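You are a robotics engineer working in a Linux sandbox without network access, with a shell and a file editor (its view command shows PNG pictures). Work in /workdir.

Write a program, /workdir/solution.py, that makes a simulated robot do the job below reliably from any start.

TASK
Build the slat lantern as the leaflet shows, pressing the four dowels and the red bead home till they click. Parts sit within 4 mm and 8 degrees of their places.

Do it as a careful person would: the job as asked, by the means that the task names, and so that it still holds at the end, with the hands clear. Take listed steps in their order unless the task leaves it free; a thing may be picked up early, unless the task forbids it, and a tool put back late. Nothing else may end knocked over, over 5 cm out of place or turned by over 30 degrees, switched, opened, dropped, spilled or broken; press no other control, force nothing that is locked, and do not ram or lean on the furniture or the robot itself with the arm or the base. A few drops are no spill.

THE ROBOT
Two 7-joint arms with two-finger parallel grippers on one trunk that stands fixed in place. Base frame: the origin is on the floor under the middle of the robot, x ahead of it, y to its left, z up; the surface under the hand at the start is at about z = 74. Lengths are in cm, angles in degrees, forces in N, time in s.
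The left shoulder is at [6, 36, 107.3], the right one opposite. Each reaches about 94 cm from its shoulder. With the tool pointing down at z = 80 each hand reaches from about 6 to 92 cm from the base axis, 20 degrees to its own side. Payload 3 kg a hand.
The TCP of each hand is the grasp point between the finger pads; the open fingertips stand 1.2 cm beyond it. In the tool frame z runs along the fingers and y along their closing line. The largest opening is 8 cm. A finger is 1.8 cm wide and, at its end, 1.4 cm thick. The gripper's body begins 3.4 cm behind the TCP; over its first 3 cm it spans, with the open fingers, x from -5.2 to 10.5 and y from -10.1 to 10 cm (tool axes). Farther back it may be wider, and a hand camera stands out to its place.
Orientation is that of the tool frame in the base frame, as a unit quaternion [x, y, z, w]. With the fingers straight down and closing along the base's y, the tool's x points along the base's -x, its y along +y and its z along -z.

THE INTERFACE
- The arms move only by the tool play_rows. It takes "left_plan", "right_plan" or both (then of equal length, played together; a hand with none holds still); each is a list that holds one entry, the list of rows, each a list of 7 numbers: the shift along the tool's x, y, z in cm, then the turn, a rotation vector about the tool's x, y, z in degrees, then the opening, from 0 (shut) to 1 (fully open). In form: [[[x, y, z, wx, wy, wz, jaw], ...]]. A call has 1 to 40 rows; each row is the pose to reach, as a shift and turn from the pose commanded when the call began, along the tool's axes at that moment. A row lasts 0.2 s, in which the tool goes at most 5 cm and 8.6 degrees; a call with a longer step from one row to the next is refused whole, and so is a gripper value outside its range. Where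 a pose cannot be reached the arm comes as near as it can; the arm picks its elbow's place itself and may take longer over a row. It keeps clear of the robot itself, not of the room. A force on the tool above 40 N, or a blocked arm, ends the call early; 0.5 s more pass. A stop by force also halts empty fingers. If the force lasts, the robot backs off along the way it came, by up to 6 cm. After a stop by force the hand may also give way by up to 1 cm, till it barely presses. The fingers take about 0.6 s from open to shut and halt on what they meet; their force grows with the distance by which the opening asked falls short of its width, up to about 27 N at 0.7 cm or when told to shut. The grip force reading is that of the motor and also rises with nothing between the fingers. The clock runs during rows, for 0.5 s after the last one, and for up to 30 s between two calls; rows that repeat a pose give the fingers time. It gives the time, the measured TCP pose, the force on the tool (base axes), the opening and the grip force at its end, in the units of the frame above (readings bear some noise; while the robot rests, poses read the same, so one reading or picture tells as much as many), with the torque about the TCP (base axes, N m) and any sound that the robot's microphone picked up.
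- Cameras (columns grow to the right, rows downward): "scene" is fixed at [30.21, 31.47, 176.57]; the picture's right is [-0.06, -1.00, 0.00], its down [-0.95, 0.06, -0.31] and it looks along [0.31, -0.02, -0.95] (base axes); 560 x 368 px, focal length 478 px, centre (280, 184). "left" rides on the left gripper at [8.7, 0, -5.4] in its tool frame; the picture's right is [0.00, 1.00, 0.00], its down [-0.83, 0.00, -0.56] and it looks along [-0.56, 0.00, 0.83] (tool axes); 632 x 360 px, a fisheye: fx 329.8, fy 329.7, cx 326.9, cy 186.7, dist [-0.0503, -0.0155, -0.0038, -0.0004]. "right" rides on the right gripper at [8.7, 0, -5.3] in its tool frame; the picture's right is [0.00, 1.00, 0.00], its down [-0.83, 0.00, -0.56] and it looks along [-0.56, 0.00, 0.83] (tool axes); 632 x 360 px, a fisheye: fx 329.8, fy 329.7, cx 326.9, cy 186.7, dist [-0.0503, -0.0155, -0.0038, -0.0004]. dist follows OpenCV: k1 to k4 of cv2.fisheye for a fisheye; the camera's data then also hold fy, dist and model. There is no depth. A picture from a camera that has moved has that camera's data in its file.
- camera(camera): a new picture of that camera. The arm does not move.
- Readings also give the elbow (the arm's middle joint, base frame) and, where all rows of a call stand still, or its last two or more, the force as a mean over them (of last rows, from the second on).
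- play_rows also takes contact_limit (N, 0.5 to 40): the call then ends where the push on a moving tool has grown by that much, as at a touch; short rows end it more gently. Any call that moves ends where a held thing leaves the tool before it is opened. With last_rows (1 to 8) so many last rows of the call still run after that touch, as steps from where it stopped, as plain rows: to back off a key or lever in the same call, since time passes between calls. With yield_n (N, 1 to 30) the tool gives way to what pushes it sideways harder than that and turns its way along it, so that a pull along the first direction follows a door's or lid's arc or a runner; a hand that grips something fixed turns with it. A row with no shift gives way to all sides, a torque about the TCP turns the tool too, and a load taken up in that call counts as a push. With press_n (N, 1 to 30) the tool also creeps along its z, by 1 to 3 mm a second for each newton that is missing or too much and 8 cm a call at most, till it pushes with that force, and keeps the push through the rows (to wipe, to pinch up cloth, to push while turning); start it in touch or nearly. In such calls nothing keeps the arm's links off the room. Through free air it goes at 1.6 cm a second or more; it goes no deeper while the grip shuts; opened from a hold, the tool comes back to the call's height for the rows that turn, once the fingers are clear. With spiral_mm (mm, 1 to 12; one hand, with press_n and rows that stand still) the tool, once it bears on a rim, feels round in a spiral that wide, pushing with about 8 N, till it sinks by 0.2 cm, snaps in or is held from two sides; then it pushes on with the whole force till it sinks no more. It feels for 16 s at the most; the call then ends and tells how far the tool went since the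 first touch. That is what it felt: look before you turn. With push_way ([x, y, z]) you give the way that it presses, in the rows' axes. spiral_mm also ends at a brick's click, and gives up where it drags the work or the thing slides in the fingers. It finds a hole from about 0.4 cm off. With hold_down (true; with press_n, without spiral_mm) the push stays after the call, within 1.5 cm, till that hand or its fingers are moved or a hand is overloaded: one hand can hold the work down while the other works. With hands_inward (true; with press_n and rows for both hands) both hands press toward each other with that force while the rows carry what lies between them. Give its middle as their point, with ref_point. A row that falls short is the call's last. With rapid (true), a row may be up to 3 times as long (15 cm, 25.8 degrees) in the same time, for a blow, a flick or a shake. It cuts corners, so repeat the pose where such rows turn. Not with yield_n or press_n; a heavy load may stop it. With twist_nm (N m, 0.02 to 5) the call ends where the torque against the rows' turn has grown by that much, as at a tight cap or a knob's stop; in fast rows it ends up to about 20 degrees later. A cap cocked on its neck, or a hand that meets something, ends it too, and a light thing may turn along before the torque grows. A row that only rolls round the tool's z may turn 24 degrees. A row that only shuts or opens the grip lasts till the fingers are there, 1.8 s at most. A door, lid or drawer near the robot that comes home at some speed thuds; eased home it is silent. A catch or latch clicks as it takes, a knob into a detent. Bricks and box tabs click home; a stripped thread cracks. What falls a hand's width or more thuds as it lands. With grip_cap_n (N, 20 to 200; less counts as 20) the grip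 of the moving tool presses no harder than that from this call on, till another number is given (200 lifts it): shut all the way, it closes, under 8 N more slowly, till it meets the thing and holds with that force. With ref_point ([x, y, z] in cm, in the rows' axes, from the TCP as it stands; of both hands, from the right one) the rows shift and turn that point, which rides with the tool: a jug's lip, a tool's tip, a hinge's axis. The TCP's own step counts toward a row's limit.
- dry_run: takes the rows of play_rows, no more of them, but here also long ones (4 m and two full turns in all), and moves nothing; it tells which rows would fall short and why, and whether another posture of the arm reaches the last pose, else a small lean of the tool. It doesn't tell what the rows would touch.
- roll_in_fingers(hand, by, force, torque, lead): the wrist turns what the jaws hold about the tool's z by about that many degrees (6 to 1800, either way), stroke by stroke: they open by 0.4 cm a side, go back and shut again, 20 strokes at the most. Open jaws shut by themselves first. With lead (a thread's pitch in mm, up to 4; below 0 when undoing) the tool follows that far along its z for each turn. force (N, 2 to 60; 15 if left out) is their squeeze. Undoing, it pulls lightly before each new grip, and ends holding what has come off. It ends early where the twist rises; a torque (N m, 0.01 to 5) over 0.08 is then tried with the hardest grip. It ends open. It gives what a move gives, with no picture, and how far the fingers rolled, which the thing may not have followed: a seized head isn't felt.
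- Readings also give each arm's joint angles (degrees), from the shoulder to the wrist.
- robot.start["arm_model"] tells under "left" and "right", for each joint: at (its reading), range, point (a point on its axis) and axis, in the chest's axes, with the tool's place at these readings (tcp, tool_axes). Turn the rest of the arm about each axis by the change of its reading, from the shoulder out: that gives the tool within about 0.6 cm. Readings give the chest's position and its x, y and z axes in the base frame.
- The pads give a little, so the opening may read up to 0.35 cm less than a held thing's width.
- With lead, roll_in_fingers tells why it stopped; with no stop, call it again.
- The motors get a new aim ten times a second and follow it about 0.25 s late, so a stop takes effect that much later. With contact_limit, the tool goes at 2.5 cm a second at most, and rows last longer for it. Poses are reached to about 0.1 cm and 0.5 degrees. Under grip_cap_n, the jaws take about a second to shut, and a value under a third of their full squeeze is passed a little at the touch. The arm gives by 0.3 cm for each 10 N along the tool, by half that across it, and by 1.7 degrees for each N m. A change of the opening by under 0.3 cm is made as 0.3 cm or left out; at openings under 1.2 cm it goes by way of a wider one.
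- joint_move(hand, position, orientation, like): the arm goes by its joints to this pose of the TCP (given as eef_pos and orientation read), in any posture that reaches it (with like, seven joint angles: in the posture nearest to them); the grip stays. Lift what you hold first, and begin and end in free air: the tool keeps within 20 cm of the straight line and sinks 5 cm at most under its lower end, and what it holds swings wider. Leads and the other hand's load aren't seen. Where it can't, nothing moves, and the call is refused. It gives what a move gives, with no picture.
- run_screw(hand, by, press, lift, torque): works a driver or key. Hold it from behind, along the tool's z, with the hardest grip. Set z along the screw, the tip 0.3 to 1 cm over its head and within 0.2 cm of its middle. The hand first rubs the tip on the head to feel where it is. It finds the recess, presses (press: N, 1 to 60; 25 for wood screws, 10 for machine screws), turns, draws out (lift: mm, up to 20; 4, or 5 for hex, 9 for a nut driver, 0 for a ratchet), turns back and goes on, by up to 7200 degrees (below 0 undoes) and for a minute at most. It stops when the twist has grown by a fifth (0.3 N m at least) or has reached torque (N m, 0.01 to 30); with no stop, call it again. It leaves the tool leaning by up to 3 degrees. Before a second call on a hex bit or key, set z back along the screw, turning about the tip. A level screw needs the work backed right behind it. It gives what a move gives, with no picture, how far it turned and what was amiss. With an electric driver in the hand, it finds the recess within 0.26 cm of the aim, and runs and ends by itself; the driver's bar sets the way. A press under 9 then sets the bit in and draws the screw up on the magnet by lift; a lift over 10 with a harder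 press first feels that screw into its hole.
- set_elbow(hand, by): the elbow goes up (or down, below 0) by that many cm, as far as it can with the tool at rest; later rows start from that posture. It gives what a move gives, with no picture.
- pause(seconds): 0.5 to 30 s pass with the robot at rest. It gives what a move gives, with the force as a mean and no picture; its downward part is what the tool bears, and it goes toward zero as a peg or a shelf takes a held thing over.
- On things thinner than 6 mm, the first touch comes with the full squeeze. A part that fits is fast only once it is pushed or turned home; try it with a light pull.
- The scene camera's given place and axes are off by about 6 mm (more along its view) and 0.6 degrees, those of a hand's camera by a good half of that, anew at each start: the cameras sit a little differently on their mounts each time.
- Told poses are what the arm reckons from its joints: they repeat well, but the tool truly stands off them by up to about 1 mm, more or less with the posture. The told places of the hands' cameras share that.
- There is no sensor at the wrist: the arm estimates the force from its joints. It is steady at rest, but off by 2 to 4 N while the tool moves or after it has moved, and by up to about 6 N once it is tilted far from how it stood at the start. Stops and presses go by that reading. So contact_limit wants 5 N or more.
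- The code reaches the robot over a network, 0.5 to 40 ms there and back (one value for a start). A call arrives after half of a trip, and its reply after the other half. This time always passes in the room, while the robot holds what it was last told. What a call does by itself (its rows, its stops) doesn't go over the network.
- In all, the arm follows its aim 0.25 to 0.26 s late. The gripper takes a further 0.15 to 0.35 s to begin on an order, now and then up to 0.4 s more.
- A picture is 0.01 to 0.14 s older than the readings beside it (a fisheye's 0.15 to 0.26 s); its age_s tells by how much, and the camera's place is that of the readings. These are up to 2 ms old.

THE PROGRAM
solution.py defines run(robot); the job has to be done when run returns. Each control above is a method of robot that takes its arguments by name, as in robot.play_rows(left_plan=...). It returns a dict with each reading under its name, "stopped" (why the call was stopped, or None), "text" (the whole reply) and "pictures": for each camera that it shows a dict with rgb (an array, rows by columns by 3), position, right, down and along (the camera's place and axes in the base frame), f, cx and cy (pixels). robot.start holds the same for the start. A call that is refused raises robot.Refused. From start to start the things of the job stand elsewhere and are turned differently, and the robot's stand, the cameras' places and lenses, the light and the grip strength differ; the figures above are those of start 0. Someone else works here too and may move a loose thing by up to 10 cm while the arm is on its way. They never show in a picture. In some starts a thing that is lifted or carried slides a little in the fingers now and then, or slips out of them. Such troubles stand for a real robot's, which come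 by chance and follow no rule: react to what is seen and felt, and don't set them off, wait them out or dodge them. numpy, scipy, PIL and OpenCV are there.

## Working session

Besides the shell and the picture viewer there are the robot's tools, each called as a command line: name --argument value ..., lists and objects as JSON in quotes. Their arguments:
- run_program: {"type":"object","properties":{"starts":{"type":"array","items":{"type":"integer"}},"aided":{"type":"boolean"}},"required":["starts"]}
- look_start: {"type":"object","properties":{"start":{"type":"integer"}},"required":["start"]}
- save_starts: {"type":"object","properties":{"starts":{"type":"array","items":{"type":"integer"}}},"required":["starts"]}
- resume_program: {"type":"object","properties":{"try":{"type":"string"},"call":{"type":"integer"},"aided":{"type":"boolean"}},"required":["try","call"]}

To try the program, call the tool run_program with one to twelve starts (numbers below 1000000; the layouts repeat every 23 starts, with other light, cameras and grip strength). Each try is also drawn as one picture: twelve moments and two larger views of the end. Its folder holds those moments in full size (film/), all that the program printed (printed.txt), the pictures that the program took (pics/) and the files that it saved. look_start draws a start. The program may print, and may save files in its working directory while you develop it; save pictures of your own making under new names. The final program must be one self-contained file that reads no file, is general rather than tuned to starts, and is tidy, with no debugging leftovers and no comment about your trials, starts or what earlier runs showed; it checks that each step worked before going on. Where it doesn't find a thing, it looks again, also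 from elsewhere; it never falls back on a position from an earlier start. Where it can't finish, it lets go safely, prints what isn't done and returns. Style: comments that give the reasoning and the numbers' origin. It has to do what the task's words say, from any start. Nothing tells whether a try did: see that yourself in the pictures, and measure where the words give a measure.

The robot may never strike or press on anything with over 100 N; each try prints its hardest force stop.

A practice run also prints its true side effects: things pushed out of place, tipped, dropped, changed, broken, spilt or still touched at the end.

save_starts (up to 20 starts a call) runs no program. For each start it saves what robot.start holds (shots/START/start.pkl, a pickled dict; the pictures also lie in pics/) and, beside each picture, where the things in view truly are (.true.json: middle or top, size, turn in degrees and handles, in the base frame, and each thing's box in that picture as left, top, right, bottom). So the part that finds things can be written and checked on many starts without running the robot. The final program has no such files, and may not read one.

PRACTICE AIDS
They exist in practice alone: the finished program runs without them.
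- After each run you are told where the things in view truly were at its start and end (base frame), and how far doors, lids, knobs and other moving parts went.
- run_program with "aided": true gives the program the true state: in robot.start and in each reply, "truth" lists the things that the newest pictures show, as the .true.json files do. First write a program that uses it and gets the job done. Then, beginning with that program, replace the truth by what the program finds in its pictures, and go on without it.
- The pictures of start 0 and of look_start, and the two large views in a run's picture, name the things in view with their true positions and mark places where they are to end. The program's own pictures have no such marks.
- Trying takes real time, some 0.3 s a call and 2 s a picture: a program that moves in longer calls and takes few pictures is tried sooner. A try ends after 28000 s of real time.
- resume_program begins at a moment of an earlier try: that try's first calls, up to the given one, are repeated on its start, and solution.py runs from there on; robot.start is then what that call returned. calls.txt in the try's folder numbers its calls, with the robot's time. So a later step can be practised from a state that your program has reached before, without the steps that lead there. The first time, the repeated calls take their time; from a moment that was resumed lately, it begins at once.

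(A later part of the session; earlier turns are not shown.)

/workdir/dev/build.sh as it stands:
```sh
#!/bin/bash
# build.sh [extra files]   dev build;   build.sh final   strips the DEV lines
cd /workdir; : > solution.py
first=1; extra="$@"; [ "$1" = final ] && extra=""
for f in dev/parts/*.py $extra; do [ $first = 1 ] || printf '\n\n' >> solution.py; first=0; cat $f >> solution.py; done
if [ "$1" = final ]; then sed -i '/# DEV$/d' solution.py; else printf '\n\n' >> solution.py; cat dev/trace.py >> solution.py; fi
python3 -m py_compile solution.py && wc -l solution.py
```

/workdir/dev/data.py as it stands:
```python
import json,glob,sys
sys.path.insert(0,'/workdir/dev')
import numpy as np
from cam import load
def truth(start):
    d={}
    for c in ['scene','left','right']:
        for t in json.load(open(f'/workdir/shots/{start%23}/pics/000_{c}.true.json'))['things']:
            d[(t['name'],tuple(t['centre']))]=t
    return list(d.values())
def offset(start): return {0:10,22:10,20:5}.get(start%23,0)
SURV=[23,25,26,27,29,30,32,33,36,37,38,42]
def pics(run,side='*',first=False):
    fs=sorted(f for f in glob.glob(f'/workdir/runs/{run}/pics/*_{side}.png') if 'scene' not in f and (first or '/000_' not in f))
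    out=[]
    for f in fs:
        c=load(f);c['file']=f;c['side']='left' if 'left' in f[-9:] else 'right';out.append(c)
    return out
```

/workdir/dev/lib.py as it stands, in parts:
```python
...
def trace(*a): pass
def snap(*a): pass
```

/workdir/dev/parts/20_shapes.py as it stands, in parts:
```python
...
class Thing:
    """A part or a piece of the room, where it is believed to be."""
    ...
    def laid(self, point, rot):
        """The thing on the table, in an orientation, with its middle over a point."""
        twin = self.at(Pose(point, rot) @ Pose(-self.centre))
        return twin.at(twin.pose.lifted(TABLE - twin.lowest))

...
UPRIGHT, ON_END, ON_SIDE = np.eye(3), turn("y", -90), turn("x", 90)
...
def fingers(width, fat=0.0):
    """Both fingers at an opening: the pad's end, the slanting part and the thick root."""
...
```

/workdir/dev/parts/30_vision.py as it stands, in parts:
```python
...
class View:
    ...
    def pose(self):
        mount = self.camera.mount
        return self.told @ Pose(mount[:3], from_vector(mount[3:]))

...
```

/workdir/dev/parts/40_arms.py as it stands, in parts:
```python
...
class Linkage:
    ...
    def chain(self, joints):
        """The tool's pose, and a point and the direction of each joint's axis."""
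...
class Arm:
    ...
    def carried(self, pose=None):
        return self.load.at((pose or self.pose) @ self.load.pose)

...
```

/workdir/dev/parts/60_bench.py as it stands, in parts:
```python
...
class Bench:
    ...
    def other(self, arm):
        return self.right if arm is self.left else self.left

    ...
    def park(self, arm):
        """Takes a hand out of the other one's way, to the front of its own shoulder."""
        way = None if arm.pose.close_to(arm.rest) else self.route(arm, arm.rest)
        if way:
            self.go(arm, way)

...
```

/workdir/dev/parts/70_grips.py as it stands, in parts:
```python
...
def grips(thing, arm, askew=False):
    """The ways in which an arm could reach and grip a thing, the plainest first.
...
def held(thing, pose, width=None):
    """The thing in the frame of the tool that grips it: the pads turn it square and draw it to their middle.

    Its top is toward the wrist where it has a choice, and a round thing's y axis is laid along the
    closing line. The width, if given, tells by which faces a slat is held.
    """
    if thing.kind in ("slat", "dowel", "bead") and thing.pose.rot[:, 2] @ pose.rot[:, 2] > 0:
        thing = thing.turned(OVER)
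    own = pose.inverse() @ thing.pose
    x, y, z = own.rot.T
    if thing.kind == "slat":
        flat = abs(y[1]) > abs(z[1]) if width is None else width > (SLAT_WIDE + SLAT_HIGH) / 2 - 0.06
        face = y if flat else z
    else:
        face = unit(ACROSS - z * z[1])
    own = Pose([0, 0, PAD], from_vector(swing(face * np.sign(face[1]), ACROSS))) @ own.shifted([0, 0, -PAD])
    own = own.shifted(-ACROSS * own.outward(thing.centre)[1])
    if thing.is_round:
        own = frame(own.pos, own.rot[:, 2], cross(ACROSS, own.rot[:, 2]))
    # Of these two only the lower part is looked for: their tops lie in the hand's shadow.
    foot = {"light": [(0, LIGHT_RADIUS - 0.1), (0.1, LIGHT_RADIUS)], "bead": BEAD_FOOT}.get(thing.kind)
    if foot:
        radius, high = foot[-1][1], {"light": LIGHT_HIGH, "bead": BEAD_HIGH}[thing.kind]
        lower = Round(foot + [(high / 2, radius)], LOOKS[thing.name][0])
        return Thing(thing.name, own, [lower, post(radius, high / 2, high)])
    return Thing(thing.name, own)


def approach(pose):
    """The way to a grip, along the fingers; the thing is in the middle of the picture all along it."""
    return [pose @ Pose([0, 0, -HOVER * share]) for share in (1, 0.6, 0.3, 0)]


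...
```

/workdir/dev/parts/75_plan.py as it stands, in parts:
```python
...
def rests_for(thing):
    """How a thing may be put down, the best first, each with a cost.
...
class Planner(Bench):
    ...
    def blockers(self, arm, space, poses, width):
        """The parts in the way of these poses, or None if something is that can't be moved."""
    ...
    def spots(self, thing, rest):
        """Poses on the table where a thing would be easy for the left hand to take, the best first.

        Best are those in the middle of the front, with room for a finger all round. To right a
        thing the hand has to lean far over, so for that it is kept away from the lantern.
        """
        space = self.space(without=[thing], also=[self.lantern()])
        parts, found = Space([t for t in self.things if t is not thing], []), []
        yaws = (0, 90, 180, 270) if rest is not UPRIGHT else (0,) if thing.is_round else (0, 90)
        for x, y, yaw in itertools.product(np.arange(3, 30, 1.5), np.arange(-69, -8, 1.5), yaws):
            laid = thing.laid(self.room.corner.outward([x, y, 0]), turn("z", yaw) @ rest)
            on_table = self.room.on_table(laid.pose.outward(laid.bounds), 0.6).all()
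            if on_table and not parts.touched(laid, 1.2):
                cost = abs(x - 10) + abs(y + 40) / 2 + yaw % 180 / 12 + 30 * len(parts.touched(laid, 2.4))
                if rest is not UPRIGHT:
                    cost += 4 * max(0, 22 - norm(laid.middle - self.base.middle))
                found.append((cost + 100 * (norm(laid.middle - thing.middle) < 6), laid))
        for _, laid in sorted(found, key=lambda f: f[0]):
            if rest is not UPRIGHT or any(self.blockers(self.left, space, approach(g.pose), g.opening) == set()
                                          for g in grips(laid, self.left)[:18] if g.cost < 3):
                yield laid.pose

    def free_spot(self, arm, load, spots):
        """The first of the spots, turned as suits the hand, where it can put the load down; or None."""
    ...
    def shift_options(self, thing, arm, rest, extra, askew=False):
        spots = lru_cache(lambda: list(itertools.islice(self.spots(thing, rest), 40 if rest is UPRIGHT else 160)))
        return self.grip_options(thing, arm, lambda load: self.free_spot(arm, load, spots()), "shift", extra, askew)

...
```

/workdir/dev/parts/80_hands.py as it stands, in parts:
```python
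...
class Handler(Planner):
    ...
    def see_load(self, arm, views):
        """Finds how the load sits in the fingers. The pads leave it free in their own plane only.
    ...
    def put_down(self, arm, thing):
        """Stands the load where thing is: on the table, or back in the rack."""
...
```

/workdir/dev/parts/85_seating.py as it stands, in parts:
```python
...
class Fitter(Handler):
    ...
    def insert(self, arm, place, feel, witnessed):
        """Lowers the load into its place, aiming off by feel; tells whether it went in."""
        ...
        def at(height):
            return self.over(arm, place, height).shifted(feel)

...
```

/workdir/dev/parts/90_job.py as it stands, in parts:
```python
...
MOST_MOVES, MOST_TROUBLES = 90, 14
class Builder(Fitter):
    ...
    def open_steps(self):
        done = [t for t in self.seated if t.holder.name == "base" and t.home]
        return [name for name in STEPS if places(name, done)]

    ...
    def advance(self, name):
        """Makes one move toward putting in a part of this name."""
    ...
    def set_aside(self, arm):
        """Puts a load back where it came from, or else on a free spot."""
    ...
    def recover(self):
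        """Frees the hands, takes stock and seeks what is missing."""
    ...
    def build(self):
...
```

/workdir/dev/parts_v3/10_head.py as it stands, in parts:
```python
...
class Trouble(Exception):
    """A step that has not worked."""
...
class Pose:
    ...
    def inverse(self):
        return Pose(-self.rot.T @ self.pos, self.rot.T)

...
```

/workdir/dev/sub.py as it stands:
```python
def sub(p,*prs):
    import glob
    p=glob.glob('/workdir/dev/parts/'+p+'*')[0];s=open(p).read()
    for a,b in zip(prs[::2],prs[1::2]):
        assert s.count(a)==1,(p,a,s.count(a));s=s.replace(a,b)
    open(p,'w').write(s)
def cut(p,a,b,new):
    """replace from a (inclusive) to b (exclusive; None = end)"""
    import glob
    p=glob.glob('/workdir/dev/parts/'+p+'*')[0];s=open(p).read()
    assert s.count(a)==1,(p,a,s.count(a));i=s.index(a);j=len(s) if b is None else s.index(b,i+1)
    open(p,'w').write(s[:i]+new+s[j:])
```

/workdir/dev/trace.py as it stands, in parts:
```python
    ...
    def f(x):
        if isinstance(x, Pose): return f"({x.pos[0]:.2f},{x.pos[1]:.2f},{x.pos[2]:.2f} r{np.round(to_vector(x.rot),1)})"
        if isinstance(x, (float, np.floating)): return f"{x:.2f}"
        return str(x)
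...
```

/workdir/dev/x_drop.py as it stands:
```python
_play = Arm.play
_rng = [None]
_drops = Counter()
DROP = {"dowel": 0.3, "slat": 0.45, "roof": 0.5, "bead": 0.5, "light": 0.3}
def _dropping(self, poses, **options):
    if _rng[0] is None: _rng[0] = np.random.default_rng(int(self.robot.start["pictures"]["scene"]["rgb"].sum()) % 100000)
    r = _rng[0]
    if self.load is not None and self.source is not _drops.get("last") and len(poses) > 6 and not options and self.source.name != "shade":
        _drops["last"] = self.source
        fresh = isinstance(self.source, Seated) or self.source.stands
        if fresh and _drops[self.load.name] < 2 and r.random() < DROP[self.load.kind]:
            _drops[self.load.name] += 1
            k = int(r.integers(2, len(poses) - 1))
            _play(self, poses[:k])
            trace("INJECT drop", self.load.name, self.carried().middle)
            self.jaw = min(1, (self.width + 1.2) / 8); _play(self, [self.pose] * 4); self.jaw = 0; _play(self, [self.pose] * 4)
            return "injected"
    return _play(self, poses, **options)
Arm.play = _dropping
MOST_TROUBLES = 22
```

```bash
cd /workdir && cat dev/parts/80_hands.py dev/parts/85_seating.py
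```

```text
# ---------------------------------------------------------------------------------------------
# Handling parts
# ---------------------------------------------------------------------------------------------
def holds(arm, load):
    """Whether the opening is that of the load; the pads give by up to 0.35."""
    return -0.5 < arm.width - width_of(load) < 0.25


class Handler(Planner):
    """Picks parts up, pushes them and puts them down."""

    def reach_for(self, arm, thing, pose, then=(), short=0.0):
        """Looks at a thing from above a grip, and goes down to that grip, or to a little short of it.

        then are the poses that are to follow, for which the elbow is set beforehand.
        """
        own = thing.pose.inverse() @ pose
        self.failed.append(pose)  # till it has worked
        self.travel(arm, arm.drawn_in(approach(pose)[0]), [pose, *then])
        view = self.look(arm)
        found = self.is_there(getattr(thing, "holder", thing), [view])
        snap("over " + thing.name, [view], [thing])  # DEV
        if not found:
            self.failed.pop()
            self.loose = [t for t in self.loose if t is not thing]
            raise Trouble(f"the {thing.name} isn't where it was")
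        way = [*approach(thing.pose @ own)[:2], thing.pose @ own @ Pose([0, 0, -short])]
        stopped = arm.move(*way[1:], pace=0.5, settle=1, contact_limit=TOUCH)
        trace("down", stopped, arm.pose.pos - way[-1].pos, arm.force, arm.joints)  # DEV
        if not arm.pose.close_to(way[-1]):
            arm.move(way[0])
            raise Trouble(f"the fingers met something on their way to the {thing.name}")
        self.failed.pop()

    @staticmethod
    def lower(arm, goal, pace=0.25, limit=7.0):
        """Goes down gently till it touches; gives how far short of the goal it ended."""
        stopped = arm.move(goal, pace=pace, contact_limit=limit)
        trace("lower", stopped, arm.pose.pos - goal.pos, arm.force, arm.width)  # DEV
        return arm.pose.pos[2] - goal.pos[2]

    @staticmethod
    def draw_back(arm):
        arm.move(arm.drawn_in(approach(arm.pose)[0]), pace=2, settle=2)

    def pick(self, arm, thing, grip, bound):
        """Grips and lifts a thing; bound is the pose that the thing is bound for."""
        arm.set_fingers(grip.opening)
        self.reach_for(arm, thing, grip.pose, [bound @ held(thing, grip.pose).pose.inverse()])
        pose = arm.pose
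        arm.set_fingers(0, grip_cap_n=20 if thing.kind == "shade" else 200)
        load = held(thing, pose, arm.width)
        trace("gripped", thing.name, arm.width, arm.force, load.pose)  # DEV
        if not holds(arm, load):
            self.failed.append(grip.pose)
            self.let_go(arm, grip.opening)
            raise Trouble(f"the fingers missed the {thing.name}")
        (self.loose if thing in self.loose else self.seated).remove(thing)
        arm.load, arm.source = load, thing
        stopped = arm.move(lift_off(thing, arm.pose), pace=1.2)
        trace("lifted", stopped, arm.width, arm.force)  # DEV
        self.check_grip(arm)

    @staticmethod
    def check_grip(arm):
        if not holds(arm, arm.load):
            raise Trouble(f"the {arm.load.name} has slipped out of the fingers")

    def let_go(self, arm, opening=None):
        """Opens by 0.4 on each side, unless an opening is given, and draws back."""
        opening, arm.load = opening or width_of(arm.load) + 0.8, None
        arm.set_fingers(opening)
        self.draw_back(arm)

    def see_load(self, arm, views):
        """Finds how the load sits in the fingers. The pads leave it free in their own plane only.

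        One view can't tell the bead's depth from its height, so it is first taken not to have slid.
        """
        self.check_grip(arm)
        before = arm.carried()
        if before.kind == "bead":
            freedoms = [(0.3, 0.1, 0, 0, 0, 0), (0.05, 0.1, 1, 0, 0.5, 0)]
        elif before.kind == "roof":
            freedoms = [(0.3, 0.3, 1, 3, 3, 3)]
        else:
            squeezed = np.abs(arm.load.pose.rot[1]).round()  # its axis along the closing line
            freedoms = [np.r_[1 - 0.9 * squeezed, (0.6 + 7.4 * squeezed) * [1, 1, not before.is_round]]]
        for freedom in freedoms:
            load = arm.carried()
            score = fit(load, views, freedom, self.things, (1.0, 0.5, 0.25, 0.15))
            trace("load", load.name, score, arm.carried().pose.inverse() @ load.pose)  # DEV
            if score > 0.3 and (freedom is freedoms[-1] or norm(load.middle - before.middle) < 0.4):
                arm.load = load.at(arm.pose.inverse() @ load.pose)
                return
        snap("noload", views, [arm.carried()])  # DEV
        raise Trouble(f"the {before.name} isn't seen as it should sit in the fingers")

    def put_down(self, arm, thing):
        """Stands the load where thing is: on the table, or back in the rack."""
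        def end():
            turns = [thing.pose @ t @ arm.load.pose.inverse() for t in turns_of(thing)]
            return min(turns, key=lambda pose: norm(to_vector(pose.rot.T @ planned.rot)))

        planned = thing.pose @ arm.load.pose.inverse()
        self.travel(arm, lift_off(thing, planned).lifted(SLIDE), [planned])
        view = self.look(arm)
        self.see_load(arm, [view])
        snap("put " + arm.load.name, [view], [arm.carried(), thing])  # DEV
        arm.move(lift_off(thing, end()), pace=1)
        if self.lower(arm, end().lifted(-0.4)) > 1.2:
            arm.move(lift_off(thing, end()), pace=1)
            raise Trouble(f"something is in the way of the {thing.name}")
        self.check_grip(arm)
        (self.seated if isinstance(thing, Seated) else self.loose).append(thing)
        self.let_go(arm)
        if not self.is_there(getattr(thing, "holder", thing), [self.look(arm)]):
            raise Trouble(f"the {thing.name} hasn't stayed where it was put")

    def push(self, arm, slat, hook, push, length):
        """Pushes a slat along the table with the shut fingertips."""
        def stroke():
            return slat.pose.rot @ push.way

        arm.set_fingers(0)
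        self.reach_for(arm, slat, hook.pose, [hook.pose.shifted(stroke() * length)])
        start = arm.pose
        stopped = arm.move(start.shifted(stroke() * (length + HOOK_GAP)), pace=0.5, settle=1, contact_limit=TOUCH)
        gone = (arm.pose.pos - start.pos) @ stroke() - HOOK_GAP
        trace("pushed", stopped, length, gone, arm.force)  # DEV
        arm.move(arm.pose.shifted(-HOOK_GAP * stroke()))
        slat.pose = pushed(slat, push, max(gone, 0)).pose
        self.draw_back(arm)
        self.failed.append(hook.pose)  # should the slat not have followed, it is tried in another way
        view = self.look(arm)
        found = self.is_there(slat, [view], (1.6, 0.8, 0.4, 0.2))
        snap("pushed", [view], [slat])  # DEV
        if not found:
            raise Trouble(f"the {slat.name} hasn't gone where it was pushed")
# ---------------------------------------------------------------------------------------------
# Putting parts on the lantern
# ---------------------------------------------------------------------------------------------
# Where a part doesn't go in as aimed, it is tried again a little to each side.
FEELS = [(0, 0, 0), (0, 0, 0), (0.2, 0, 0), (-0.2, 0, 0), (0, 0.2, 0), (0, -0.2, 0)]
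GIVE, HARDEST = 0.06, 37.0  # far out, the arm gives by this much for each N; it stops by itself at 40 N


class Fitter(Handler):
    """Lines parts up with the lantern, lowers them into their places and presses them home."""

    def face(self, arm, target, bearings):
        """Puts a hand where it sees a point from the side, along one of the bearings; tells if it could."""
        for bearing, far, high in itertools.product(bearings, (24, 29, 19), (9.5, 14)):
            spot = tool(target + UP * high - far * turn("z", bearing)[:, 0], bearing, 14)
            if self.route(arm, spot):
                if not arm.load:
                    arm.set_fingers(8)
                self.travel(arm, spot)
                return True
        return False

    def post_witness(self, arm):
        """Has the other hand look along the closing line, to see the lean that the hand's own camera can't."""
        witness, bearing = self.other(arm), heading(arm.pose.rot[:, 1])
        bearing += 180 * (np.sin(np.radians(bearing)) * witness.sign > 0)
        return self.face(witness, arm.carried().middle, bearing + np.array([0, -20, 20, -35, 35]))

    def see_lantern(self, arm, witnessed):
        """Finds the lantern in the hand's view and the witness's; gives these views.

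        The witness's view is tied to the lantern, so that the errors of both cameras drop out. Close
        up, much of the outline is wood against wood, so that less of it has to be found.
        """
        views = [self.look(arm), self.look(self.other(arm)).detach()] if witnessed else [self.look(arm)]
        base, before = self.base, self.base.pose
        score = fit(base, views, (0.3, 0.3, 0, 0, 0, 2), self.scene(), (0.6, 0.3, 0.2), self.riders(base),
                    [view.camera for view in views[1:]])
        trace("lantern", score, base.pose.pos - before.pos, wrap(base.pose.yaw - before.yaw), views[-1].camera.mount if witnessed else "")  # DEV
        if score < 0.33:
            snap("nobase", views, [self.base, *self.on(self.base)])  # DEV
            base.pose = before
            raise Trouble("the base isn't where it was")
        return views

    def see_both(self, arm, witnessed):
        """Finds the lantern and the load. Both are seen in one picture, and so alike in error."""
        views = self.see_lantern(arm, witnessed)
        if arm.load.kind == "bead":
            self.sits_right(next(t for t in self.seated if t.kind == "roof"), views)
        self.see_load(arm, views)
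        snap("aim " + arm.load.name, views, [arm.carried(), self.base, *self.on(self.base)])  # DEV

    def as_built(self, thing, place):
        """A place, shifted and turned to suit what the part goes on: the dowels' tops, or the roof's pin."""
        if thing.kind == "bead":
            roof = next(t for t in self.seated if t.kind == "roof")
            return Pose(roof.place.outward([0, 0, KNOB_TOP]), place.rot)
        if thing.kind not in ("slat", "roof"):
            return place
        tops = place.inward([t.place.outward(UP * DOWEL_LONG) for t in self.on(self.base) if t.kind == "dowel"])
        tops = tops[np.abs(tops[:, 1]) < thing.high[1]] * [1, 1, 0]
        holes = np.round(tops / HOLE) * HOLE
        return place @ Pose(tops.mean(0), turn("z", np.degrees(cross(holes, tops)[:, 2].sum() / (holes ** 2).sum())))

    def over(self, arm, place, height):
        """The tool's pose that holds the load over a place on the base, with its foot at a height."""
        lined_up = self.base.pose @ self.as_built(arm.load, place)
        return lined_up.lifted(height - place.pos[2]) @ arm.load.pose.inverse()

    def aim(self, arm, place, witnessed):
        """Lines the load up just over its place."""
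        for _ in range(4):
            self.see_both(arm, witnessed)
            goal = self.over(arm, place, entry(arm.load.name)[0] + AIM)
            trace("aim", goal.pos - arm.pose.pos, to_vector(goal.rot @ arm.pose.rot.T), arm.joints)  # DEV
            if arm.pose.close_to(goal):
                return
            self.travel(arm, goal)
        raise Trouble(f"the {arm.load.name} can't be lined up")

    @staticmethod
    def press(arm, end):
        """Presses straight down toward the tool's pose end, till it clicks, and eases off again.

        A part stays as it stands at the click, and the arm gives sideways under the load. So it goes
        by short steps, each of which also takes the tool back onto the line.
        """
        asked = arm.pose
        while not arm.clicked and arm.force[2] < HARDEST - 2 and min(arm.pose.pos[2], asked.pos[2] + 3) > end.pos[2] - 0.5:
            step = Pose([*end.pos[:2], arm.pose.pos[2] - min(0.25, GIVE * (HARDEST - arm.force[2]))], end.rot)
            asked = asked @ arm.pose.inverse() @ step
            stopped = arm.play([step] * 2)
            trace("press", stopped, arm.clicked, arm.pose.pos - end.pos, to_vector(arm.pose.rot @ end.rot.T), arm.force, arm.width)  # DEV
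            if stopped:
                return
        arm.play([arm.pose @ asked.inverse() @ arm.pose] * 2)
        trace("eased", arm.pose.pos - end.pos, arm.force)  # DEV

    def insert(self, arm, place, feel, witnessed):
        """Lowers the load into its place, aiming off by feel; tells whether it went in."""
        kind, (engage, release) = arm.load.kind, entry(arm.load.name)

        def at(height):
            return self.over(arm, place, height).shifted(feel)

        def short():
            return arm.pose.pos[2] - at(release).pos[2]

        arm.clicked = False
        arm.move(at(engage + 0.6), pace=0.5, contact_limit=TOUCH)
        self.lower(arm, at(release if kind == "slat" else release - 0.3))
        self.check_grip(arm)
        # These have as little as 0.1 cm of play and may come to bear on a rim; then they feel round.
        perched = {"light": 0.2, "shade": 0.2, "bead": 0.8}.get(kind, np.inf)
        if perched < short() < engage - release + 0.5:
            arm.play([arm.pose] * 8, press_n=10, spiral_mm=4, push_way=(-arm.pose.rot[2]).tolist())
            trace("spiral", short(), arm.pose.pos - at(release).pos, arm.force, arm.clicked)  # DEV
        if kind in ("light", "shade"):
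            return short() < 0.3
        if kind == "bead":
            if short() > perched:
                return False
            self.press(arm, arm.pose.lifted(-short()))
            return True
        if kind == "dowel":
            if short() > engage - release - 0.1:
                return False
            self.press(arm, self.over(arm, place, release))
            if arm.clicked:
                return True
        elif short() > 0.45:
            return False
        # The part may have given way in the fingers instead, so a picture has to confirm it.
        self.see_both(arm, witnessed)
        foot = place.inverse() @ self.base.pose.inverse() @ arm.carried().pose
        trace("in", foot, foot.tilt)  # DEV
        deepest = engage - 0.3 if kind == "dowel" else release + 0.6
        return norm(foot.pos[:2]) < 0.7 and place.pos[2] + foot.pos[2] < deepest

    def seat(self, arm):
        """Puts the load in its place on the lantern, and sees that it sits there."""
        name, kind = arm.load.name, arm.load.kind
        place = self.best_place(arm, arm.load) or self.best_place(arm, arm.load, room=0.1)
        if place is None:
            raise Trouble(f"the {name} can't be put in as it is held")
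        engage, release = entry(name)
        self.travel(arm, self.over(arm, place, engage + AIM), [self.over(arm, place, release)])
        witnessed = kind == "dowel" and self.post_witness(arm)
        for feel in FEELS:
            self.aim(arm, place, witnessed)
            start = arm.pose
            if self.insert(arm, place, feel, witnessed):
                break
            arm.move(start, pace=1, settle=2)
        else:
            raise Trouble(f"the {name} doesn't go in")
        part = Seated(name, self.base, place)
        part.home = arm.clicked or kind not in PRESSED
        self.seated.append(part)
        self.let_go(arm)
        self.check_seat(arm, part, witnessed)

    def sits_right(self, part, views):
        """Whether a part is seen in its place; notes how it sits there.

        Parts have about 0.15 cm of play. A dowel may lean, and a push fit may stand proud.
        """
        twin, others = Thing(part.name, part.pose), [t for t in self.scene() if t is not part]
        rise = 0 if part.home else 0.8
        freedom = {"dowel": (0.1, 0.1, rise, 1.5, 1.5, 0), "bead": (0.1, 0.1, rise, 0, 0, 0),
                   "slat": (0.15, 0.15, 0.15, 0, 0, 1), "roof": (0.15, 0.15, 0.15, 0.5, 0.5, 1)}
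        score = fit(twin, views, freedom.get(part.kind, (0.1, 0.1, 0, 0, 0, 0)), others, (0.5, 0.3, 0.2))
        off = twin.middle - part.middle
        trace("sits", part.name, score, off, self.base.pose.inverse() @ twin.pose, "top", self.base.pose.inward(twin.pose.outward(UP * twin.high[2])))  # DEV
        snap("sits " + part.name, views, [twin])  # DEV
        if score < enough(part) or norm(off[:2]) > 0.4 or abs(off[2]) > 0.3 + rise:
            return False
        if part.kind in freedom:
            part.pose = twin.pose
        return True

    def check_seat(self, arm, part, witnessed):
        """Looks at a part that has been let go: from above and, in doubt, from the side."""
        if self.sits_right(part, self.see_lantern(arm, witnessed)) or part.kind in PRESSED and part.home:
            return
        if self.face(arm, part.middle, heading(part.middle - arm.shoulder) + np.array([0, -20, 20])):
            if self.sits_right(part, self.see_lantern(arm, False)):
                return
        self.seated.remove(part)
        raise Trouble(f"the {part.name} isn't seen in its place")

    def press_home(self, part):
        """Presses a dowel or the bead on its top with the shut fingertips, till it clicks."""
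        arm = self.left
        place = self.as_built(part, min(places(part.name, []), key=lambda p: norm(p.pos - part.place.pos)))
        top, home = (pose.outward([0, 0, part.high[2] + TIP]) for pose in (part.pose, self.base.pose @ place))
        space, bearing = self.space(arm, without=[part]), heading(top - arm.shoulder)
        yaws = [yaw for yaw in sorted(range(0, 360, 15), key=lambda yaw: abs(wrap(yaw - bearing)))
                if arm.reaches(tool(top, yaw)) and not self.in_way(arm, space, tool(home, yaw), 0.0)]
        if not yaws:
            raise Trouble(f"the top of the {part.name} can't be reached")
        arm.set_fingers(0)
        own = self.base.pose.inverse() @ tool(home, yaws[0])
        self.reach_for(arm, part, tool(top, yaws[0]), short=1.2)
        arm.clicked = False
        self.lower(arm, arm.pose.lifted(-2.5))
        self.press(arm, self.base.pose @ own)
        # One that bears the hardest push at its full depth has clicked unheard.
        part.home = arm.clicked or abs(arm.pose.pos[2] - home[2]) < 0.15
        self.draw_back(arm)
        if not part.home:
            raise Trouble(f"the {part.name} doesn't click")
        part.place = place
        arm.set_fingers(4)
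        self.check_seat(arm, part, False)
```

```bash
cd /workdir && cat dev/parts/90_job.py; cat dev/sub.py; cat dev/plan_test.py; cat dev/plan_all.sh
```

```text
# ---------------------------------------------------------------------------------------------
# The job
# ---------------------------------------------------------------------------------------------
STEPS = ("tea light", "shade", "dowel", *(colour + " slat" for colour in LAYERS), "roof", "bead")
MOST_MOVES, MOST_TROUBLES = 90, 14


class Builder(Fitter):
    """Works through the leaflet, and takes stock anew whenever something has gone amiss."""

    def open_steps(self):
        done = [t for t in self.seated if t.holder.name == "base" and t.home]
        return [name for name in STEPS if places(name, done)]

    def next_option(self, name):
        """The next move toward putting in a part of this name."""
        parts = [t for t in self.things if t.name == name and t not in self.on(self.base)]
        if not parts:
            raise Trouble(f"no {name} is to be found")
        # What has fallen is seen to first, for it may lie on the lantern. What the lantern would hem
        # in is taken away while there is still room over the base. The farthest dowel takes the
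        # most slanting grip, which suits the farthest hole.
        firsts = [([t], t.name == name) for t in self.loose
                  if t.kind == "dowel" or not t.stands and (t.name == name or t.kind == "slat")]
        if name == "shade":
            firsts.append(([t for t in self.loose if self.hemmed_in(t)], False))
        if name == "dowel":
            firsts.append(([max(parts, key=lambda t: norm(t.pose.pos - self.left.shoulder))], True))
        options = itertools.chain((self.first_move(*first) for first in [*firsts, (parts, True)]),
                                  (self.first_move([t], True, askew=True) for t in parts),
                                  (self.detour(t) for t in parts))
        for option in filter(None, options):
            return option
        self.failed.clear()
        raise Trouble(f"there is no way to get at the {name}")

    def advance(self, name):
        """Makes one move toward putting in a part of this name."""
        keep(self)  # DEV
        for part in self.on(self.base):
            if not part.home:
                return self.press_home(part)
        for arm in (self.left, self.right):
            if arm.load:
                return self.seat(arm) if arm.load.name == name else self.set_aside(arm)
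        _, arm, thing, action, grip, goal, _ = self.next_option(name)
        trace("=====", name, ":", action, thing.name, arm.side, thing.pose.pos, grip.pitch, grip.offset, grip.opening, goal)  # DEV
        self.park(self.other(arm))
        if action == "push":
            self.push(arm, thing, grip, *goal)
        elif action == "shift":
            self.pick(arm, thing, grip, goal.lifted(2))
            self.put_down(arm, Thing(thing.name, goal))
        else:
            height = entry(name)[0] + AIM
            self.pick(arm, thing, grip, (self.base.pose @ goal).lifted(height - goal.pos[2]))
            self.seat(arm)

    def set_aside(self, arm):
        """Puts a load back where it came from, or else on a free spot."""
        load, source = arm.carried(), arm.source
        if isinstance(source, Seated):
            return self.put_down(arm, source)
        spots = [itertools.islice(self.spots(load, rest), 60) for rest, _ in rests_for(load)]
        spot = self.free_spot(arm, arm.load, itertools.chain([source.pose] if source.stands else [], *spots))
        if spot is None:
            raise Trouble(f"there is no room to put the {load.name} down")
        self.put_down(arm, Thing(load.name, spot))

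    def free_hands(self):
        """Opens the fingers that have lost their load, and puts down what is still held, if it can."""
        for arm in (self.left, self.right):
            try:
                if arm.load and holds(arm, arm.load):
                    self.set_aside(arm)
            except Trouble as trouble:
                print(trouble)
                trace("TROUBLE too", trouble)  # DEV
            if arm.load and not holds(arm, arm.load):
                self.let_go(arm, 4)

    def recover(self):
        """Frees the hands, takes stock and seeks what is missing."""
        self.free_hands()
        views = self.resurvey()
        # The part that was to go in next may have fallen into its place.
        name = self.open_steps()[0]
        for place in places(name, self.on(self.base)) if self.named("base") else ():
            part = Seated(name, self.base, place)
            part.home = part.kind not in PRESSED
            if name in self.missing() and self.sits_right(part, best_views(part, views, [self.room.leaflet], 3)):
                self.seated.append(part)
        for name in self.missing():
            if name in self.missing():  # the dowels are found with their rack
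                self.seek(name, views)

    def build(self):
        troubles, amiss = 0, False
        for _ in range(MOST_MOVES):
            try:
                if amiss and self.open_steps():
                    self.recover()
                amiss = False
                if not self.open_steps():
                    return
                self.advance(self.open_steps()[0])
            except Trouble as trouble:
                print(trouble)
                trace("TROUBLE", trouble)  # DEV
                troubles, amiss = troubles + 1, True
                if troubles > DEV_TROUBLES:  # DEV
                    return  # DEV
                if troubles > MOST_TROUBLES:
                    return

    def finish(self):
        """Empties the hands and takes them away. A load that has no place is let go where it touches down."""
        self.free_hands()
        for arm in (self.left, self.right):
            if arm.load:
                self.lower(arm, arm.pose.lifted(TABLE - arm.carried().lowest))
                self.let_go(arm)
        for arm in (self.left, self.right):
            self.park(arm)


def run(robot):
    robot = Spy(robot)  # DEV
    builder = Builder(robot)
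    builder.survey = lambda survey=builder.survey: resumed(builder) or survey()  # DEV
    try:
        builder.survey()
        builder.build()
        builder.finish()
    except Trouble as trouble:
        print(trouble)
    undone = builder.open_steps()
    print("Not done: " + ", ".join(undone) if undone else "The lantern is built.")
def sub(p,*prs):
    import glob
    p=glob.glob('/workdir/dev/parts/'+p+'*')[0];s=open(p).read()
    for a,b in zip(prs[::2],prs[1::2]):
        assert s.count(a)==1,(p,a,s.count(a));s=s.replace(a,b)
    open(p,'w').write(s)
def cut(p,a,b,new):
    """replace from a (inclusive) to b (exclusive; None = end)"""
    import glob
    p=glob.glob('/workdir/dev/parts/'+p+'*')[0];s=open(p).read()
    assert s.count(a)==1,(p,a,s.count(a));i=s.index(a);j=len(s) if b is None else s.index(b,i+1)
    open(p,'w').write(s[:i]+new+s[j:])
import sys,time; sys.path.insert(0,'/workdir/dev')
from lib import *
class R: pass
LEAF={3:(84,19.2),14:(84,17.3)}
def walk(arm,way,pace=2.5):
    n=0
    for st in way:
        if isinstance(st,Pose):
            for p in arm.line(arm.pose,st,pace)+[st]: arm.joints=arm.linkage.follow(arm.joints,p)
            arm.pose=st
        else: arm.joints=st;n+=1
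    return n
def setup(s):
    r=R();r.start=pickle.load(open(f'/workdir/shots/{s}/start.pkl','rb'))
    P=Builder(r);o=offset(s);f=LEAF.get(s,(83.4,16))
    P.room=Room(standing(51.95,51.75+o),standing(f[0],f[1]+o))
    P.loose=[t for t in truethings(s) if t.name!='dowel'];rack=Thing('rack',standing(79.5,-6.5+o,90));P.loose.append(rack)
    P.seated=[Seated('dowel',rack,Pose([k*4,0,.4])) for k in(-1.5,-.5,.5,1.5)]
    for c in SURV:
        if c%23==s: P.loose+=[Thing(n,Pose(p,r)) for n,p,r in pickle.load(open(f'/workdir/dev/cal/cal{c}.pkl','rb'))[1] if n=='bead']
    if not P.named('bead'): P.loose.append(Thing('bead',next(P.spots(Thing('bead',standing(0,0)),UPRIGHT))))
    walk(P.right,[P.right.rest]);walk(P.left,[tool([56,22,105],0,8)])
    for arm in (P.left,P.right):
        for x,y,z,yaw,pitch in LOOKOUTS[arm.side]:
            if go(P,arm,arm.drawn_in(P.room.corner@tool([x,y,z],yaw,pitch)))=='!': print('no lookout',arm.side,x,y)
        go(P,arm,arm.rest)
    return P
def go(P,arm,goal,then=()):
    w=P.route(arm,goal,then)
    if not w: walk(arm,[goal]);return '!'
    top=max(p.pos[2] for p in w if isinstance(p,Pose))-max(arm.pose.pos[2],goal.pos[2])
    n=walk(arm,w);TW.append(abs(arm.joints[2]));J6.append(arm.joints[5])
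    return '~'*n+(f'^{top:.0f}' if arm.load and top>2.6 else '')
TW=[];J6=[]
def act(P,name,log):
    try: o=P.next_option(name)
    except Trouble: log.append(f'NONE({name}@{[tuple(t.pose.pos[:2].round(1).tolist()) for t in P.named(name)]})');raise
    t=o.thing;A=o.arm;tag=f'{t.name[0]+t.name.split()[-1][0]}{"R" if A is P.right else ""}'+(f'p{o.grip.pitch}' if o.grip.pitch else '')+(f'o{o.grip.offset}' if o.grip.offset else '')
    B=P.other(A)
    if not B.pose.close_to(B.rest): tag+=go(P,B,B.rest).replace('!','!park')
    A.width=o.grip.opening
    tag+=go(P,A,A.drawn_in(approach(o.grip.pose)[0]),[o.grip.pose]).replace('!','!route');walk(A,[o.grip.pose])
    if o.action=='push':
        pu,L=o.goal;w=t.pose.rot@pu.way;e=o.grip.pose.shifted(w*(L+.3));walk(A,[e,approach(e)[0]])
        t.pose=pushed(t,pu,L).pose;log.append(f'PUSH{(w*L)[:2].round().astype(int)}{"@%.1f"%pu.spot[0] if pu.spot[0] else ""}:{tag}');return False
    load=held(t,o.grip.pose);A.width=width_of(load)
    (P.loose if t in P.loose else P.seated).remove(t)
    walk(A,[lift_off(t,o.grip.pose)]);A.load=load
    try:
        if o.action=='shift':
            p=o.goal;e=p@load.pose.inverse()
            tag+=go(P,A,e.lifted(1+SLIDE),[e]).replace('!','!carry');walk(A,[e,approach(e)[0]])
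            t.pose=p;P.loose.append(t);log.append('SHIFT'+('' if t.stands else 'end' if t.pose.rot[2,0]**2>.9 else 'side')+':'+tag);return False
        pl=o.goal;e=P.base.pose@pl@load.pose.inverse()
        tag+=go(P,A,e.lifted(entry(t.name)[0]+AIM-pl.pos[2])).replace('!','!carry');e=e.lifted(entry(t.name)[1]-pl.pos[2]);walk(A,[e,A.drawn_in(approach(e)[0])])
        P.seated.append(Seated(t.name,P.base,pl));log.append(tag if tag[2:] else '.');return True
    finally: A.load=None
def whole(P,log,most=60):
    skip=set()
    for k in range(most):
        names=[n for n in P.open_steps() if n not in skip]
        if not names: return
        try: act(P,names[0],log)
        except Trouble:
            if names[0] not in('tea light','green slat'): return
            skip.add(names[0]);P.loose=[t for t in P.loose if t.name!=names[0]]
    log.append('LOOP')
if __name__=='__main__':
  for s in [int(a) for a in sys.argv[1:]]:
    t0=time.time();P=setup(s);log=[];whole(P,log)
    print(s,f'{time.time()-t0:.0f}s tw{max(TW):.0f} j6>{min(J6):.0f}',' '.join(log),flush=True)
#!/bin/bash
cd /workdir; L="${@:-$(seq 0 22)}"
echo $L | tr ' ' '\n' | OMP_NUM_THREADS=1 xargs -P2 -I{} sh -c 'timeout 900 python3 dev/plan_test.py {} 2>&1 | tail -3 | grep . || echo {} TIMEOUT' | sort -n | sed 's/ddp12 ddp20 ddp28 ddp36/D4/'
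```

```bash
cd /workdir && ls runs | tail -8; ls runs/023_start54/*noload*; grep -n -B12 -A3 "isn't seen as" runs/023_start54/trace.txt | cut -c1-230 | head -60
```

```text
022_start58
022_start63
023_start49
023_start50
023_start54
023_start57
023_start58
023_start63
runs/023_start54/s0268_noload.jpg
244-[258] refit blue slat 0.84 [-0.01 -0.    0.  ] 0.15
245-[258] refit bead 0.88 [-0.   -0.01  0.  ] 0.00
246-[258] refit blue slat 0.76 [0. 0. 0.] -0.03
247-[258] refit dowel 0.52 [ 0.   -0.02  0.  ] -0.09
248-[258] ===== dowel : shift dowel left [72.4   1.27 74.4 ] 12 4.70 2.30 (68.60,-16.40,74.40 r[-61.5 -80.2 -80.2])
249-[262] travel left 2 None [62.54  6.56 81.84] [ 32.5  33.4  -4.5 116.    7.9  19.   -6.3] [ 26.81  23.51 129.11]
250-[263] refit dowel 0.76 [-0.05  0.04 -0.  ] -0.09
251-[264] down None [-0.   -0.03  0.04] [0.2 0.7 2. ] [ 31.8  43.2  -3.6 110.3   7.9  14.7  -6.2]
252-[265] gripped dowel 0.65 [0.2 0.7 2.1] (-9.43,0.00,3.20 r[  0.  101.9  -0. ])
253-[266] lifted None 0.65 [ 0.1  0.6 -0.3]
254-[267] travel left 7 None [68.37 -6.47 79.52] [ 26.7  51.4   8.1  89.7 -10.   20.5 -51.6] [ 32.1   21.62 120.62]
255-[268] load dowel 0.00 (0.00,0.00,0.00 r[0. 0. 0.])
256:[268] TROUBLE the dowel isn't seen as it should sit in the fingers
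```

View /workdir/runs/023_start54/s0268_noload.jpg

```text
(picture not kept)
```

```bash
cd /workdir && cat > /tmp/e1.py <<'EOF'
import sys; sys.path.insert(0,'/workdir/dev')
from sub import *
sub('70', 'thing.pose.rot[:, 2] @ pose.rot[:, 2] > 0:', 'thing.pose.rot[:, 2] @ pose.rot[:, 2] > 0.14:')
sub('80', '''        """Finds how the load sits in the fingers. The pads leave it free in their own plane only.

        One view''','''        """Finds how the load sits in the fingers, and tells if it could. The pads leave it free in their
        own plane only.

        One view''',
'''                arm.load = load.at(arm.pose.inverse() @ load.pose)
                return
        snap("noload", views, [arm.carried()])  # DEV
        raise Trouble(f"the {before.name} isn't seen as it should sit in the fingers")
''','''                arm.load = load.at(arm.pose.inverse() @ load.pose)
                return True
        snap("noload", views, [arm.carried()])  # DEV
        return False
''',
'''        self.see_load(arm, [view])
''','''        self.see_load(arm, [view])  # one that points away from the camera is put down by touch alone
''')
sub('85', '''        self.see_load(arm, views)
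''','''        if not self.see_load(arm, views):
            raise Trouble(f"the {arm.load.name} isn't seen as it should sit in the fingers")
''')
sub('90', '''            self.put_down(arm, Thing(thing.name, goal))
''','''            self.set_aside(arm, goal)
''')
cut('90', '    def set_aside(self, arm):', '    def free_hands', '''    def set_aside(self, arm, goal=None):
        """Puts a load down: at a goal, or back where it came from, or else on a free spot."""
        load, source = arm.carried(), arm.source
        in_rack = isinstance(source, Seated)
        first = [goal] if goal else [source.pose] if source.stands or in_rack else []
        others = [] if in_rack else [self.spots(load, rest) for rest, _ in rests_for(load)]
        spot = self.free_spot(arm, arm.load, itertools.chain(first, *others))
        if spot is None:
            raise Trouble(f"there is no room to put the {load.name} down")
        thing = source if in_rack else Thing(load.name, spot)
        thing.pose = spot
        self.park(self.other(arm))
        self.put_down(arm, thing)

''')
sub('75', '''        for _, laid in sorted(found, key=lambda f: f[0]):
            if rest is not UPRIGHT or any(self.blockers(self.left, space, approach(g.pose), g.opening) == set()
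                                          for g in grips(laid, self.left)[:18] if g.cost < 3):
                yield laid.pose
''','''        ranked = (laid for _, laid in sorted(found, key=lambda f: f[0]))
        easy = (laid.pose for laid in ranked if rest is not UPRIGHT or any(
            self.blockers(self.left, space, approach(g.pose), g.opening) == set()
            for g in grips(laid, self.left)[:18] if g.cost < 3))
        yield from itertools.islice(easy, 40 if rest is UPRIGHT else 160)
''',
'''list(itertools.islice(self.spots(thing, rest), 40 if rest is UPRIGHT else 160)))''','''list(self.spots(thing, rest)))''')
cut('90', '    def build(self):', '    def finish', '''    def build(self):
        """Goes on till all is done, or till too much has gone amiss over one part."""
        troubles, amiss = Counter(), False
        for _ in range(MOST_MOVES):
            try:
                if amiss and self.open_steps():
                    self.recover()
                amiss = False
                if not self.open_steps():
                    return
                self.advance(self.open_steps()[0])
            except Trouble as trouble:
                print(trouble)
                trace("TROUBLE", trouble)  # DEV
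                amiss, stage = True, sum(t.holder.name == "base" for t in self.seated)
                troubles[stage] += 1
                if troubles[stage] > MOST_TROUBLES:
                    return

''')
sub('90', 'MOST_MOVES, MOST_TROUBLES = 90, 14', 'MOST_MOVES, MOST_TROUBLES = 120, 8')
EOF
python3 /tmp/e1.py && sed -i '/^MOST_TROUBLES = 22/d' dev/x_drop.py && dev/build.sh dev/x_drop.py; cat dev/tr.sh; cat dev/lib.py
```

```text
2523 solution.py
#!/bin/bash
# tr.sh RUN [grep pattern]
sed 's/; the commanded pose now.*got//; s/the force on the tool changed by as much as was asked/touch/; s/stopped in row \([0-9]*\) (\(left\|right\) hand):/stop@\1/' /workdir/runs/$1*/trace.txt | grep -E "${2:-.}" | cut -c1-${3:-260}
import glob,sys
sys.path.insert(0,'/workdir/dev')
for _f in sorted(glob.glob('/workdir/dev/parts/*.py')): exec(compile(open(_f).read(),_f,'exec'))
from data import truth,offset,SURV,pics
from PIL import Image
np.set_printoptions(precision=3,suppress=True,linewidth=200)
NOM=Pose([8.66,0,-5.29],np.array([[0,1,0],[-0.8272,0,-0.5619],[-0.5619,0,0.8272]]).T)
def mkview(c,cams,width=8):
    v=View(c,cams[c['side']]); tool=v.told@NOM.inverse()
    v.hands=[fingers(width,0.2).at(tool)]; v.file=c['file']; return v
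def truethings(s):
    out=[]
    for t in truth(s):
        n=t['name'].replace('lantern ','').replace('battery ','').replace('cut bottle ','')
        out.append(Thing(n,standing(t['centre'][0],t['centre'][1],t['yaw'],t['foot_top_z'][0])))
    return out
def draw(view,things,k=2,edges=(),others=()):
    im=cv2.resize(view.rgb.astype(np.uint8),None,fx=k,fy=k,interpolation=cv2.INTER_CUBIC)
    for t in things:
        for s in t.solids:
            p,n=outline(s,t.pose,view,3);P=t.pose.outward(p);P=P[view.shows(P,[o for o in others if o is not t])]
            for u in view.project(P): cv2.circle(im,tuple(((u+.5)*k-.5).round().astype(int)),0 if k<2 else 1,(0,255,255),-1)
    for e in edges:
        if e.view is view:
            for u in e.pixels: cv2.circle(im,tuple(((u+.5)*k-.5).round().astype(int)),1,(255,0,255),-1)
    return im
def crop(view,im,P,k,r=100):
    u=((view.project(P)+.5)*k).astype(int);im=np.pad(im,((r,r),(r,r),(0,0)));u=np.clip(u,0,[im.shape[1]-2*r,im.shape[0]-2*r]);return im[u[1]:u[1]+2*r,u[0]:u[0]+2*r]
def sheet(ims,cols,path='/workdir/v/a.png',rot=True):
    ims=[i[::-1,::-1] if rot else i for i in ims];h=max(i.shape[0] for i in ims);w=max(i.shape[1] for i in ims)
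    W=np.zeros((h*((len(ims)+cols-1)//cols),w*cols,3),np.uint8)
    for k,i in enumerate(ims): W[k//cols*h:k//cols*h+i.shape[0],k%cols*w:k%cols*w+i.shape[1]]=i
    Image.fromarray(W).save(path)
import pickle
def calibrated(s):
    m,T=pickle.load(open(f'/workdir/dev/cal/cal{s}.pkl','rb'))
    cams={'left':Camera(),'right':Camera()}
    for k in cams: cams[k].mount=m[k]
    return cams,[mkview(c,cams) for c in pics(f'007_start{s}')],[Thing(n,Pose(p,r)) for n,p,r in T]
def rect(v,pose,hx,hy,res):
    X,Y=np.meshgrid(np.arange(-hx,hx,1/res),np.arange(-hy,hy,1/res))
    return sample(v.rgb,v.project(pose.outward(np.stack([X,Y,0*X],-1)))).astype(np.uint8).copy()
def side(v,p,hx,z0,z1,res,grid=1,yaw=None):
    """vertical plane through p facing the camera, with a cm grid"""
    d=np.array(p,float)-v.pose.pos;a=heading(d)-90 if yaw is None else yaw;u=turn('z',a)[:,0]
    X,Z=np.meshgrid(np.arange(-hx,hx,1/res),np.arange(z1,z0,-1/res))
    im=sample(v.rgb,v.project(np.array(p,float)+X[...,None]*u+Z[...,None]*UP)).astype(np.uint8).copy()
    for x in np.arange(-int(hx),hx,grid): im[::4,int(round((x+hx)*res))%im.shape[1]]=(0,255,255)
    for z in np.arange(0,z1,grid): im[int(round((z1-z)*res))%im.shape[0],::4]=(0,255,255)
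    return im
def vray(v,uv):
    d=(np.array(uv,float)-v.centre)/v.focal;td=norm(d);th=td
    for _ in range(20): th=td/np.polyval([*v.lens[::-1],1],th*th)
    return v.pose.rot@np.r_[np.sin(th)*d/td,np.cos(th)]
def vtri(obs):
    A=np.zeros((3,3));b=np.zeros(3)
    for v,uv in obs:
        d=vray(v,uv);M=np.eye(3)-np.outer(d,d);A+=M;b+=M@v.pose.pos
    return np.linalg.solve(A,b)
def vonz(v,uv,z):
    d=vray(v,uv);return v.pose.pos+d*(z-v.pose.pos[2])/d[2]
import json,os
def ld(f):
    c=json.load(open(f[:-4]+'.json'));c['rgb']=np.array(Image.open(f).convert('RGB'));c['file']=f;c['side']='left' if 'left' in os.path.basename(f) else 'right';return c
def state(path):
    st=pickle.load(open(path,'rb'));cams={'left':Camera(),'right':Camera()}
    for k,m in zip(cams,st['mounts']): cams[k].mount,cams[k].grey=m[0],m[1]
    return st,cams
def runpics(run,side='*'): return sorted(glob.glob(f'/workdir/runs/{run}/pics/*_{side}.png'))
def callpics(run):
    """call number -> picture file"""
    cs=[int(l.split()[0]) for l in open(f'/workdir/runs/{run}/calls.txt') if ' camera' in l]
    fs=sorted([f for f in glob.glob(f'/workdir/runs/{run}/pics/*.png') if not os.path.basename(f).startswith('000')],key=lambda f:int(os.path.basename(f).split('_')[0]))
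    return dict(zip(cs[len(cs)-len(fs):],fs))
def laststate(run,call):
    fs=[f for f in sorted(glob.glob(f'/workdir/runs/{run}/state*.pkl')) if int(f[-8:-4])<=call]
    return state(fs[-1])
def callview(run,call,width=8):
    st,cams=laststate(run,call);return mkview(ld(callpics(run)[call]),cams,width)
def statethings(st):
    L=[Thing(n,Pose(p,r)) for n,p,r in st['loose']]
    return L,[Seated(n,[t for t in L if t.name==h][0],Pose(p,r)) for n,h,p,r in st['seated']]
import re as _re
class _R: pass
def reading(run,call,side):
    """last joints, pose, width of an arm up to a call"""
    txt=open(f'/workdir/runs/{run}/replies.txt').read();best=None
    for m in _re.finditer(r'^\[(\d+)\] (.*?)(?=^\[\d+\] |\Z)',txt,_re.S|_re.M):
        if int(m.group(1))<=call and f'{side}_joint angles' in m.group(2): best=m.group(2)
    g=lambda k:np.array(eval(_re.search(side+'_'+k+r': (.*)',best).group(1)),float)
    return g('joint angles'),Pose(g('eef_pos'),Rotation.from_quat(g('orientation')).as_matrix()),float(g('width'))
def builder(run,call):
    """a Builder without a robot, as it stood at a call"""
    s=int(run.split('start')[1])%23;r=_R();r.start=pickle.load(open(f'/workdir/shots/{s}/start.pkl','rb'))
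    b=Builder(r);st,cams=laststate(run,call);b.loose,b.seated=statethings(st);b.room=Room(Pose(st['room'][0]),Pose(st['room'][1]))
    for a in (b.left,b.right):
        a.camera=cams[a.side];a.joints,a.pose,a.width=reading(run,call,a.side)
    return b
def trace(*a): pass
def snap(*a): pass
```

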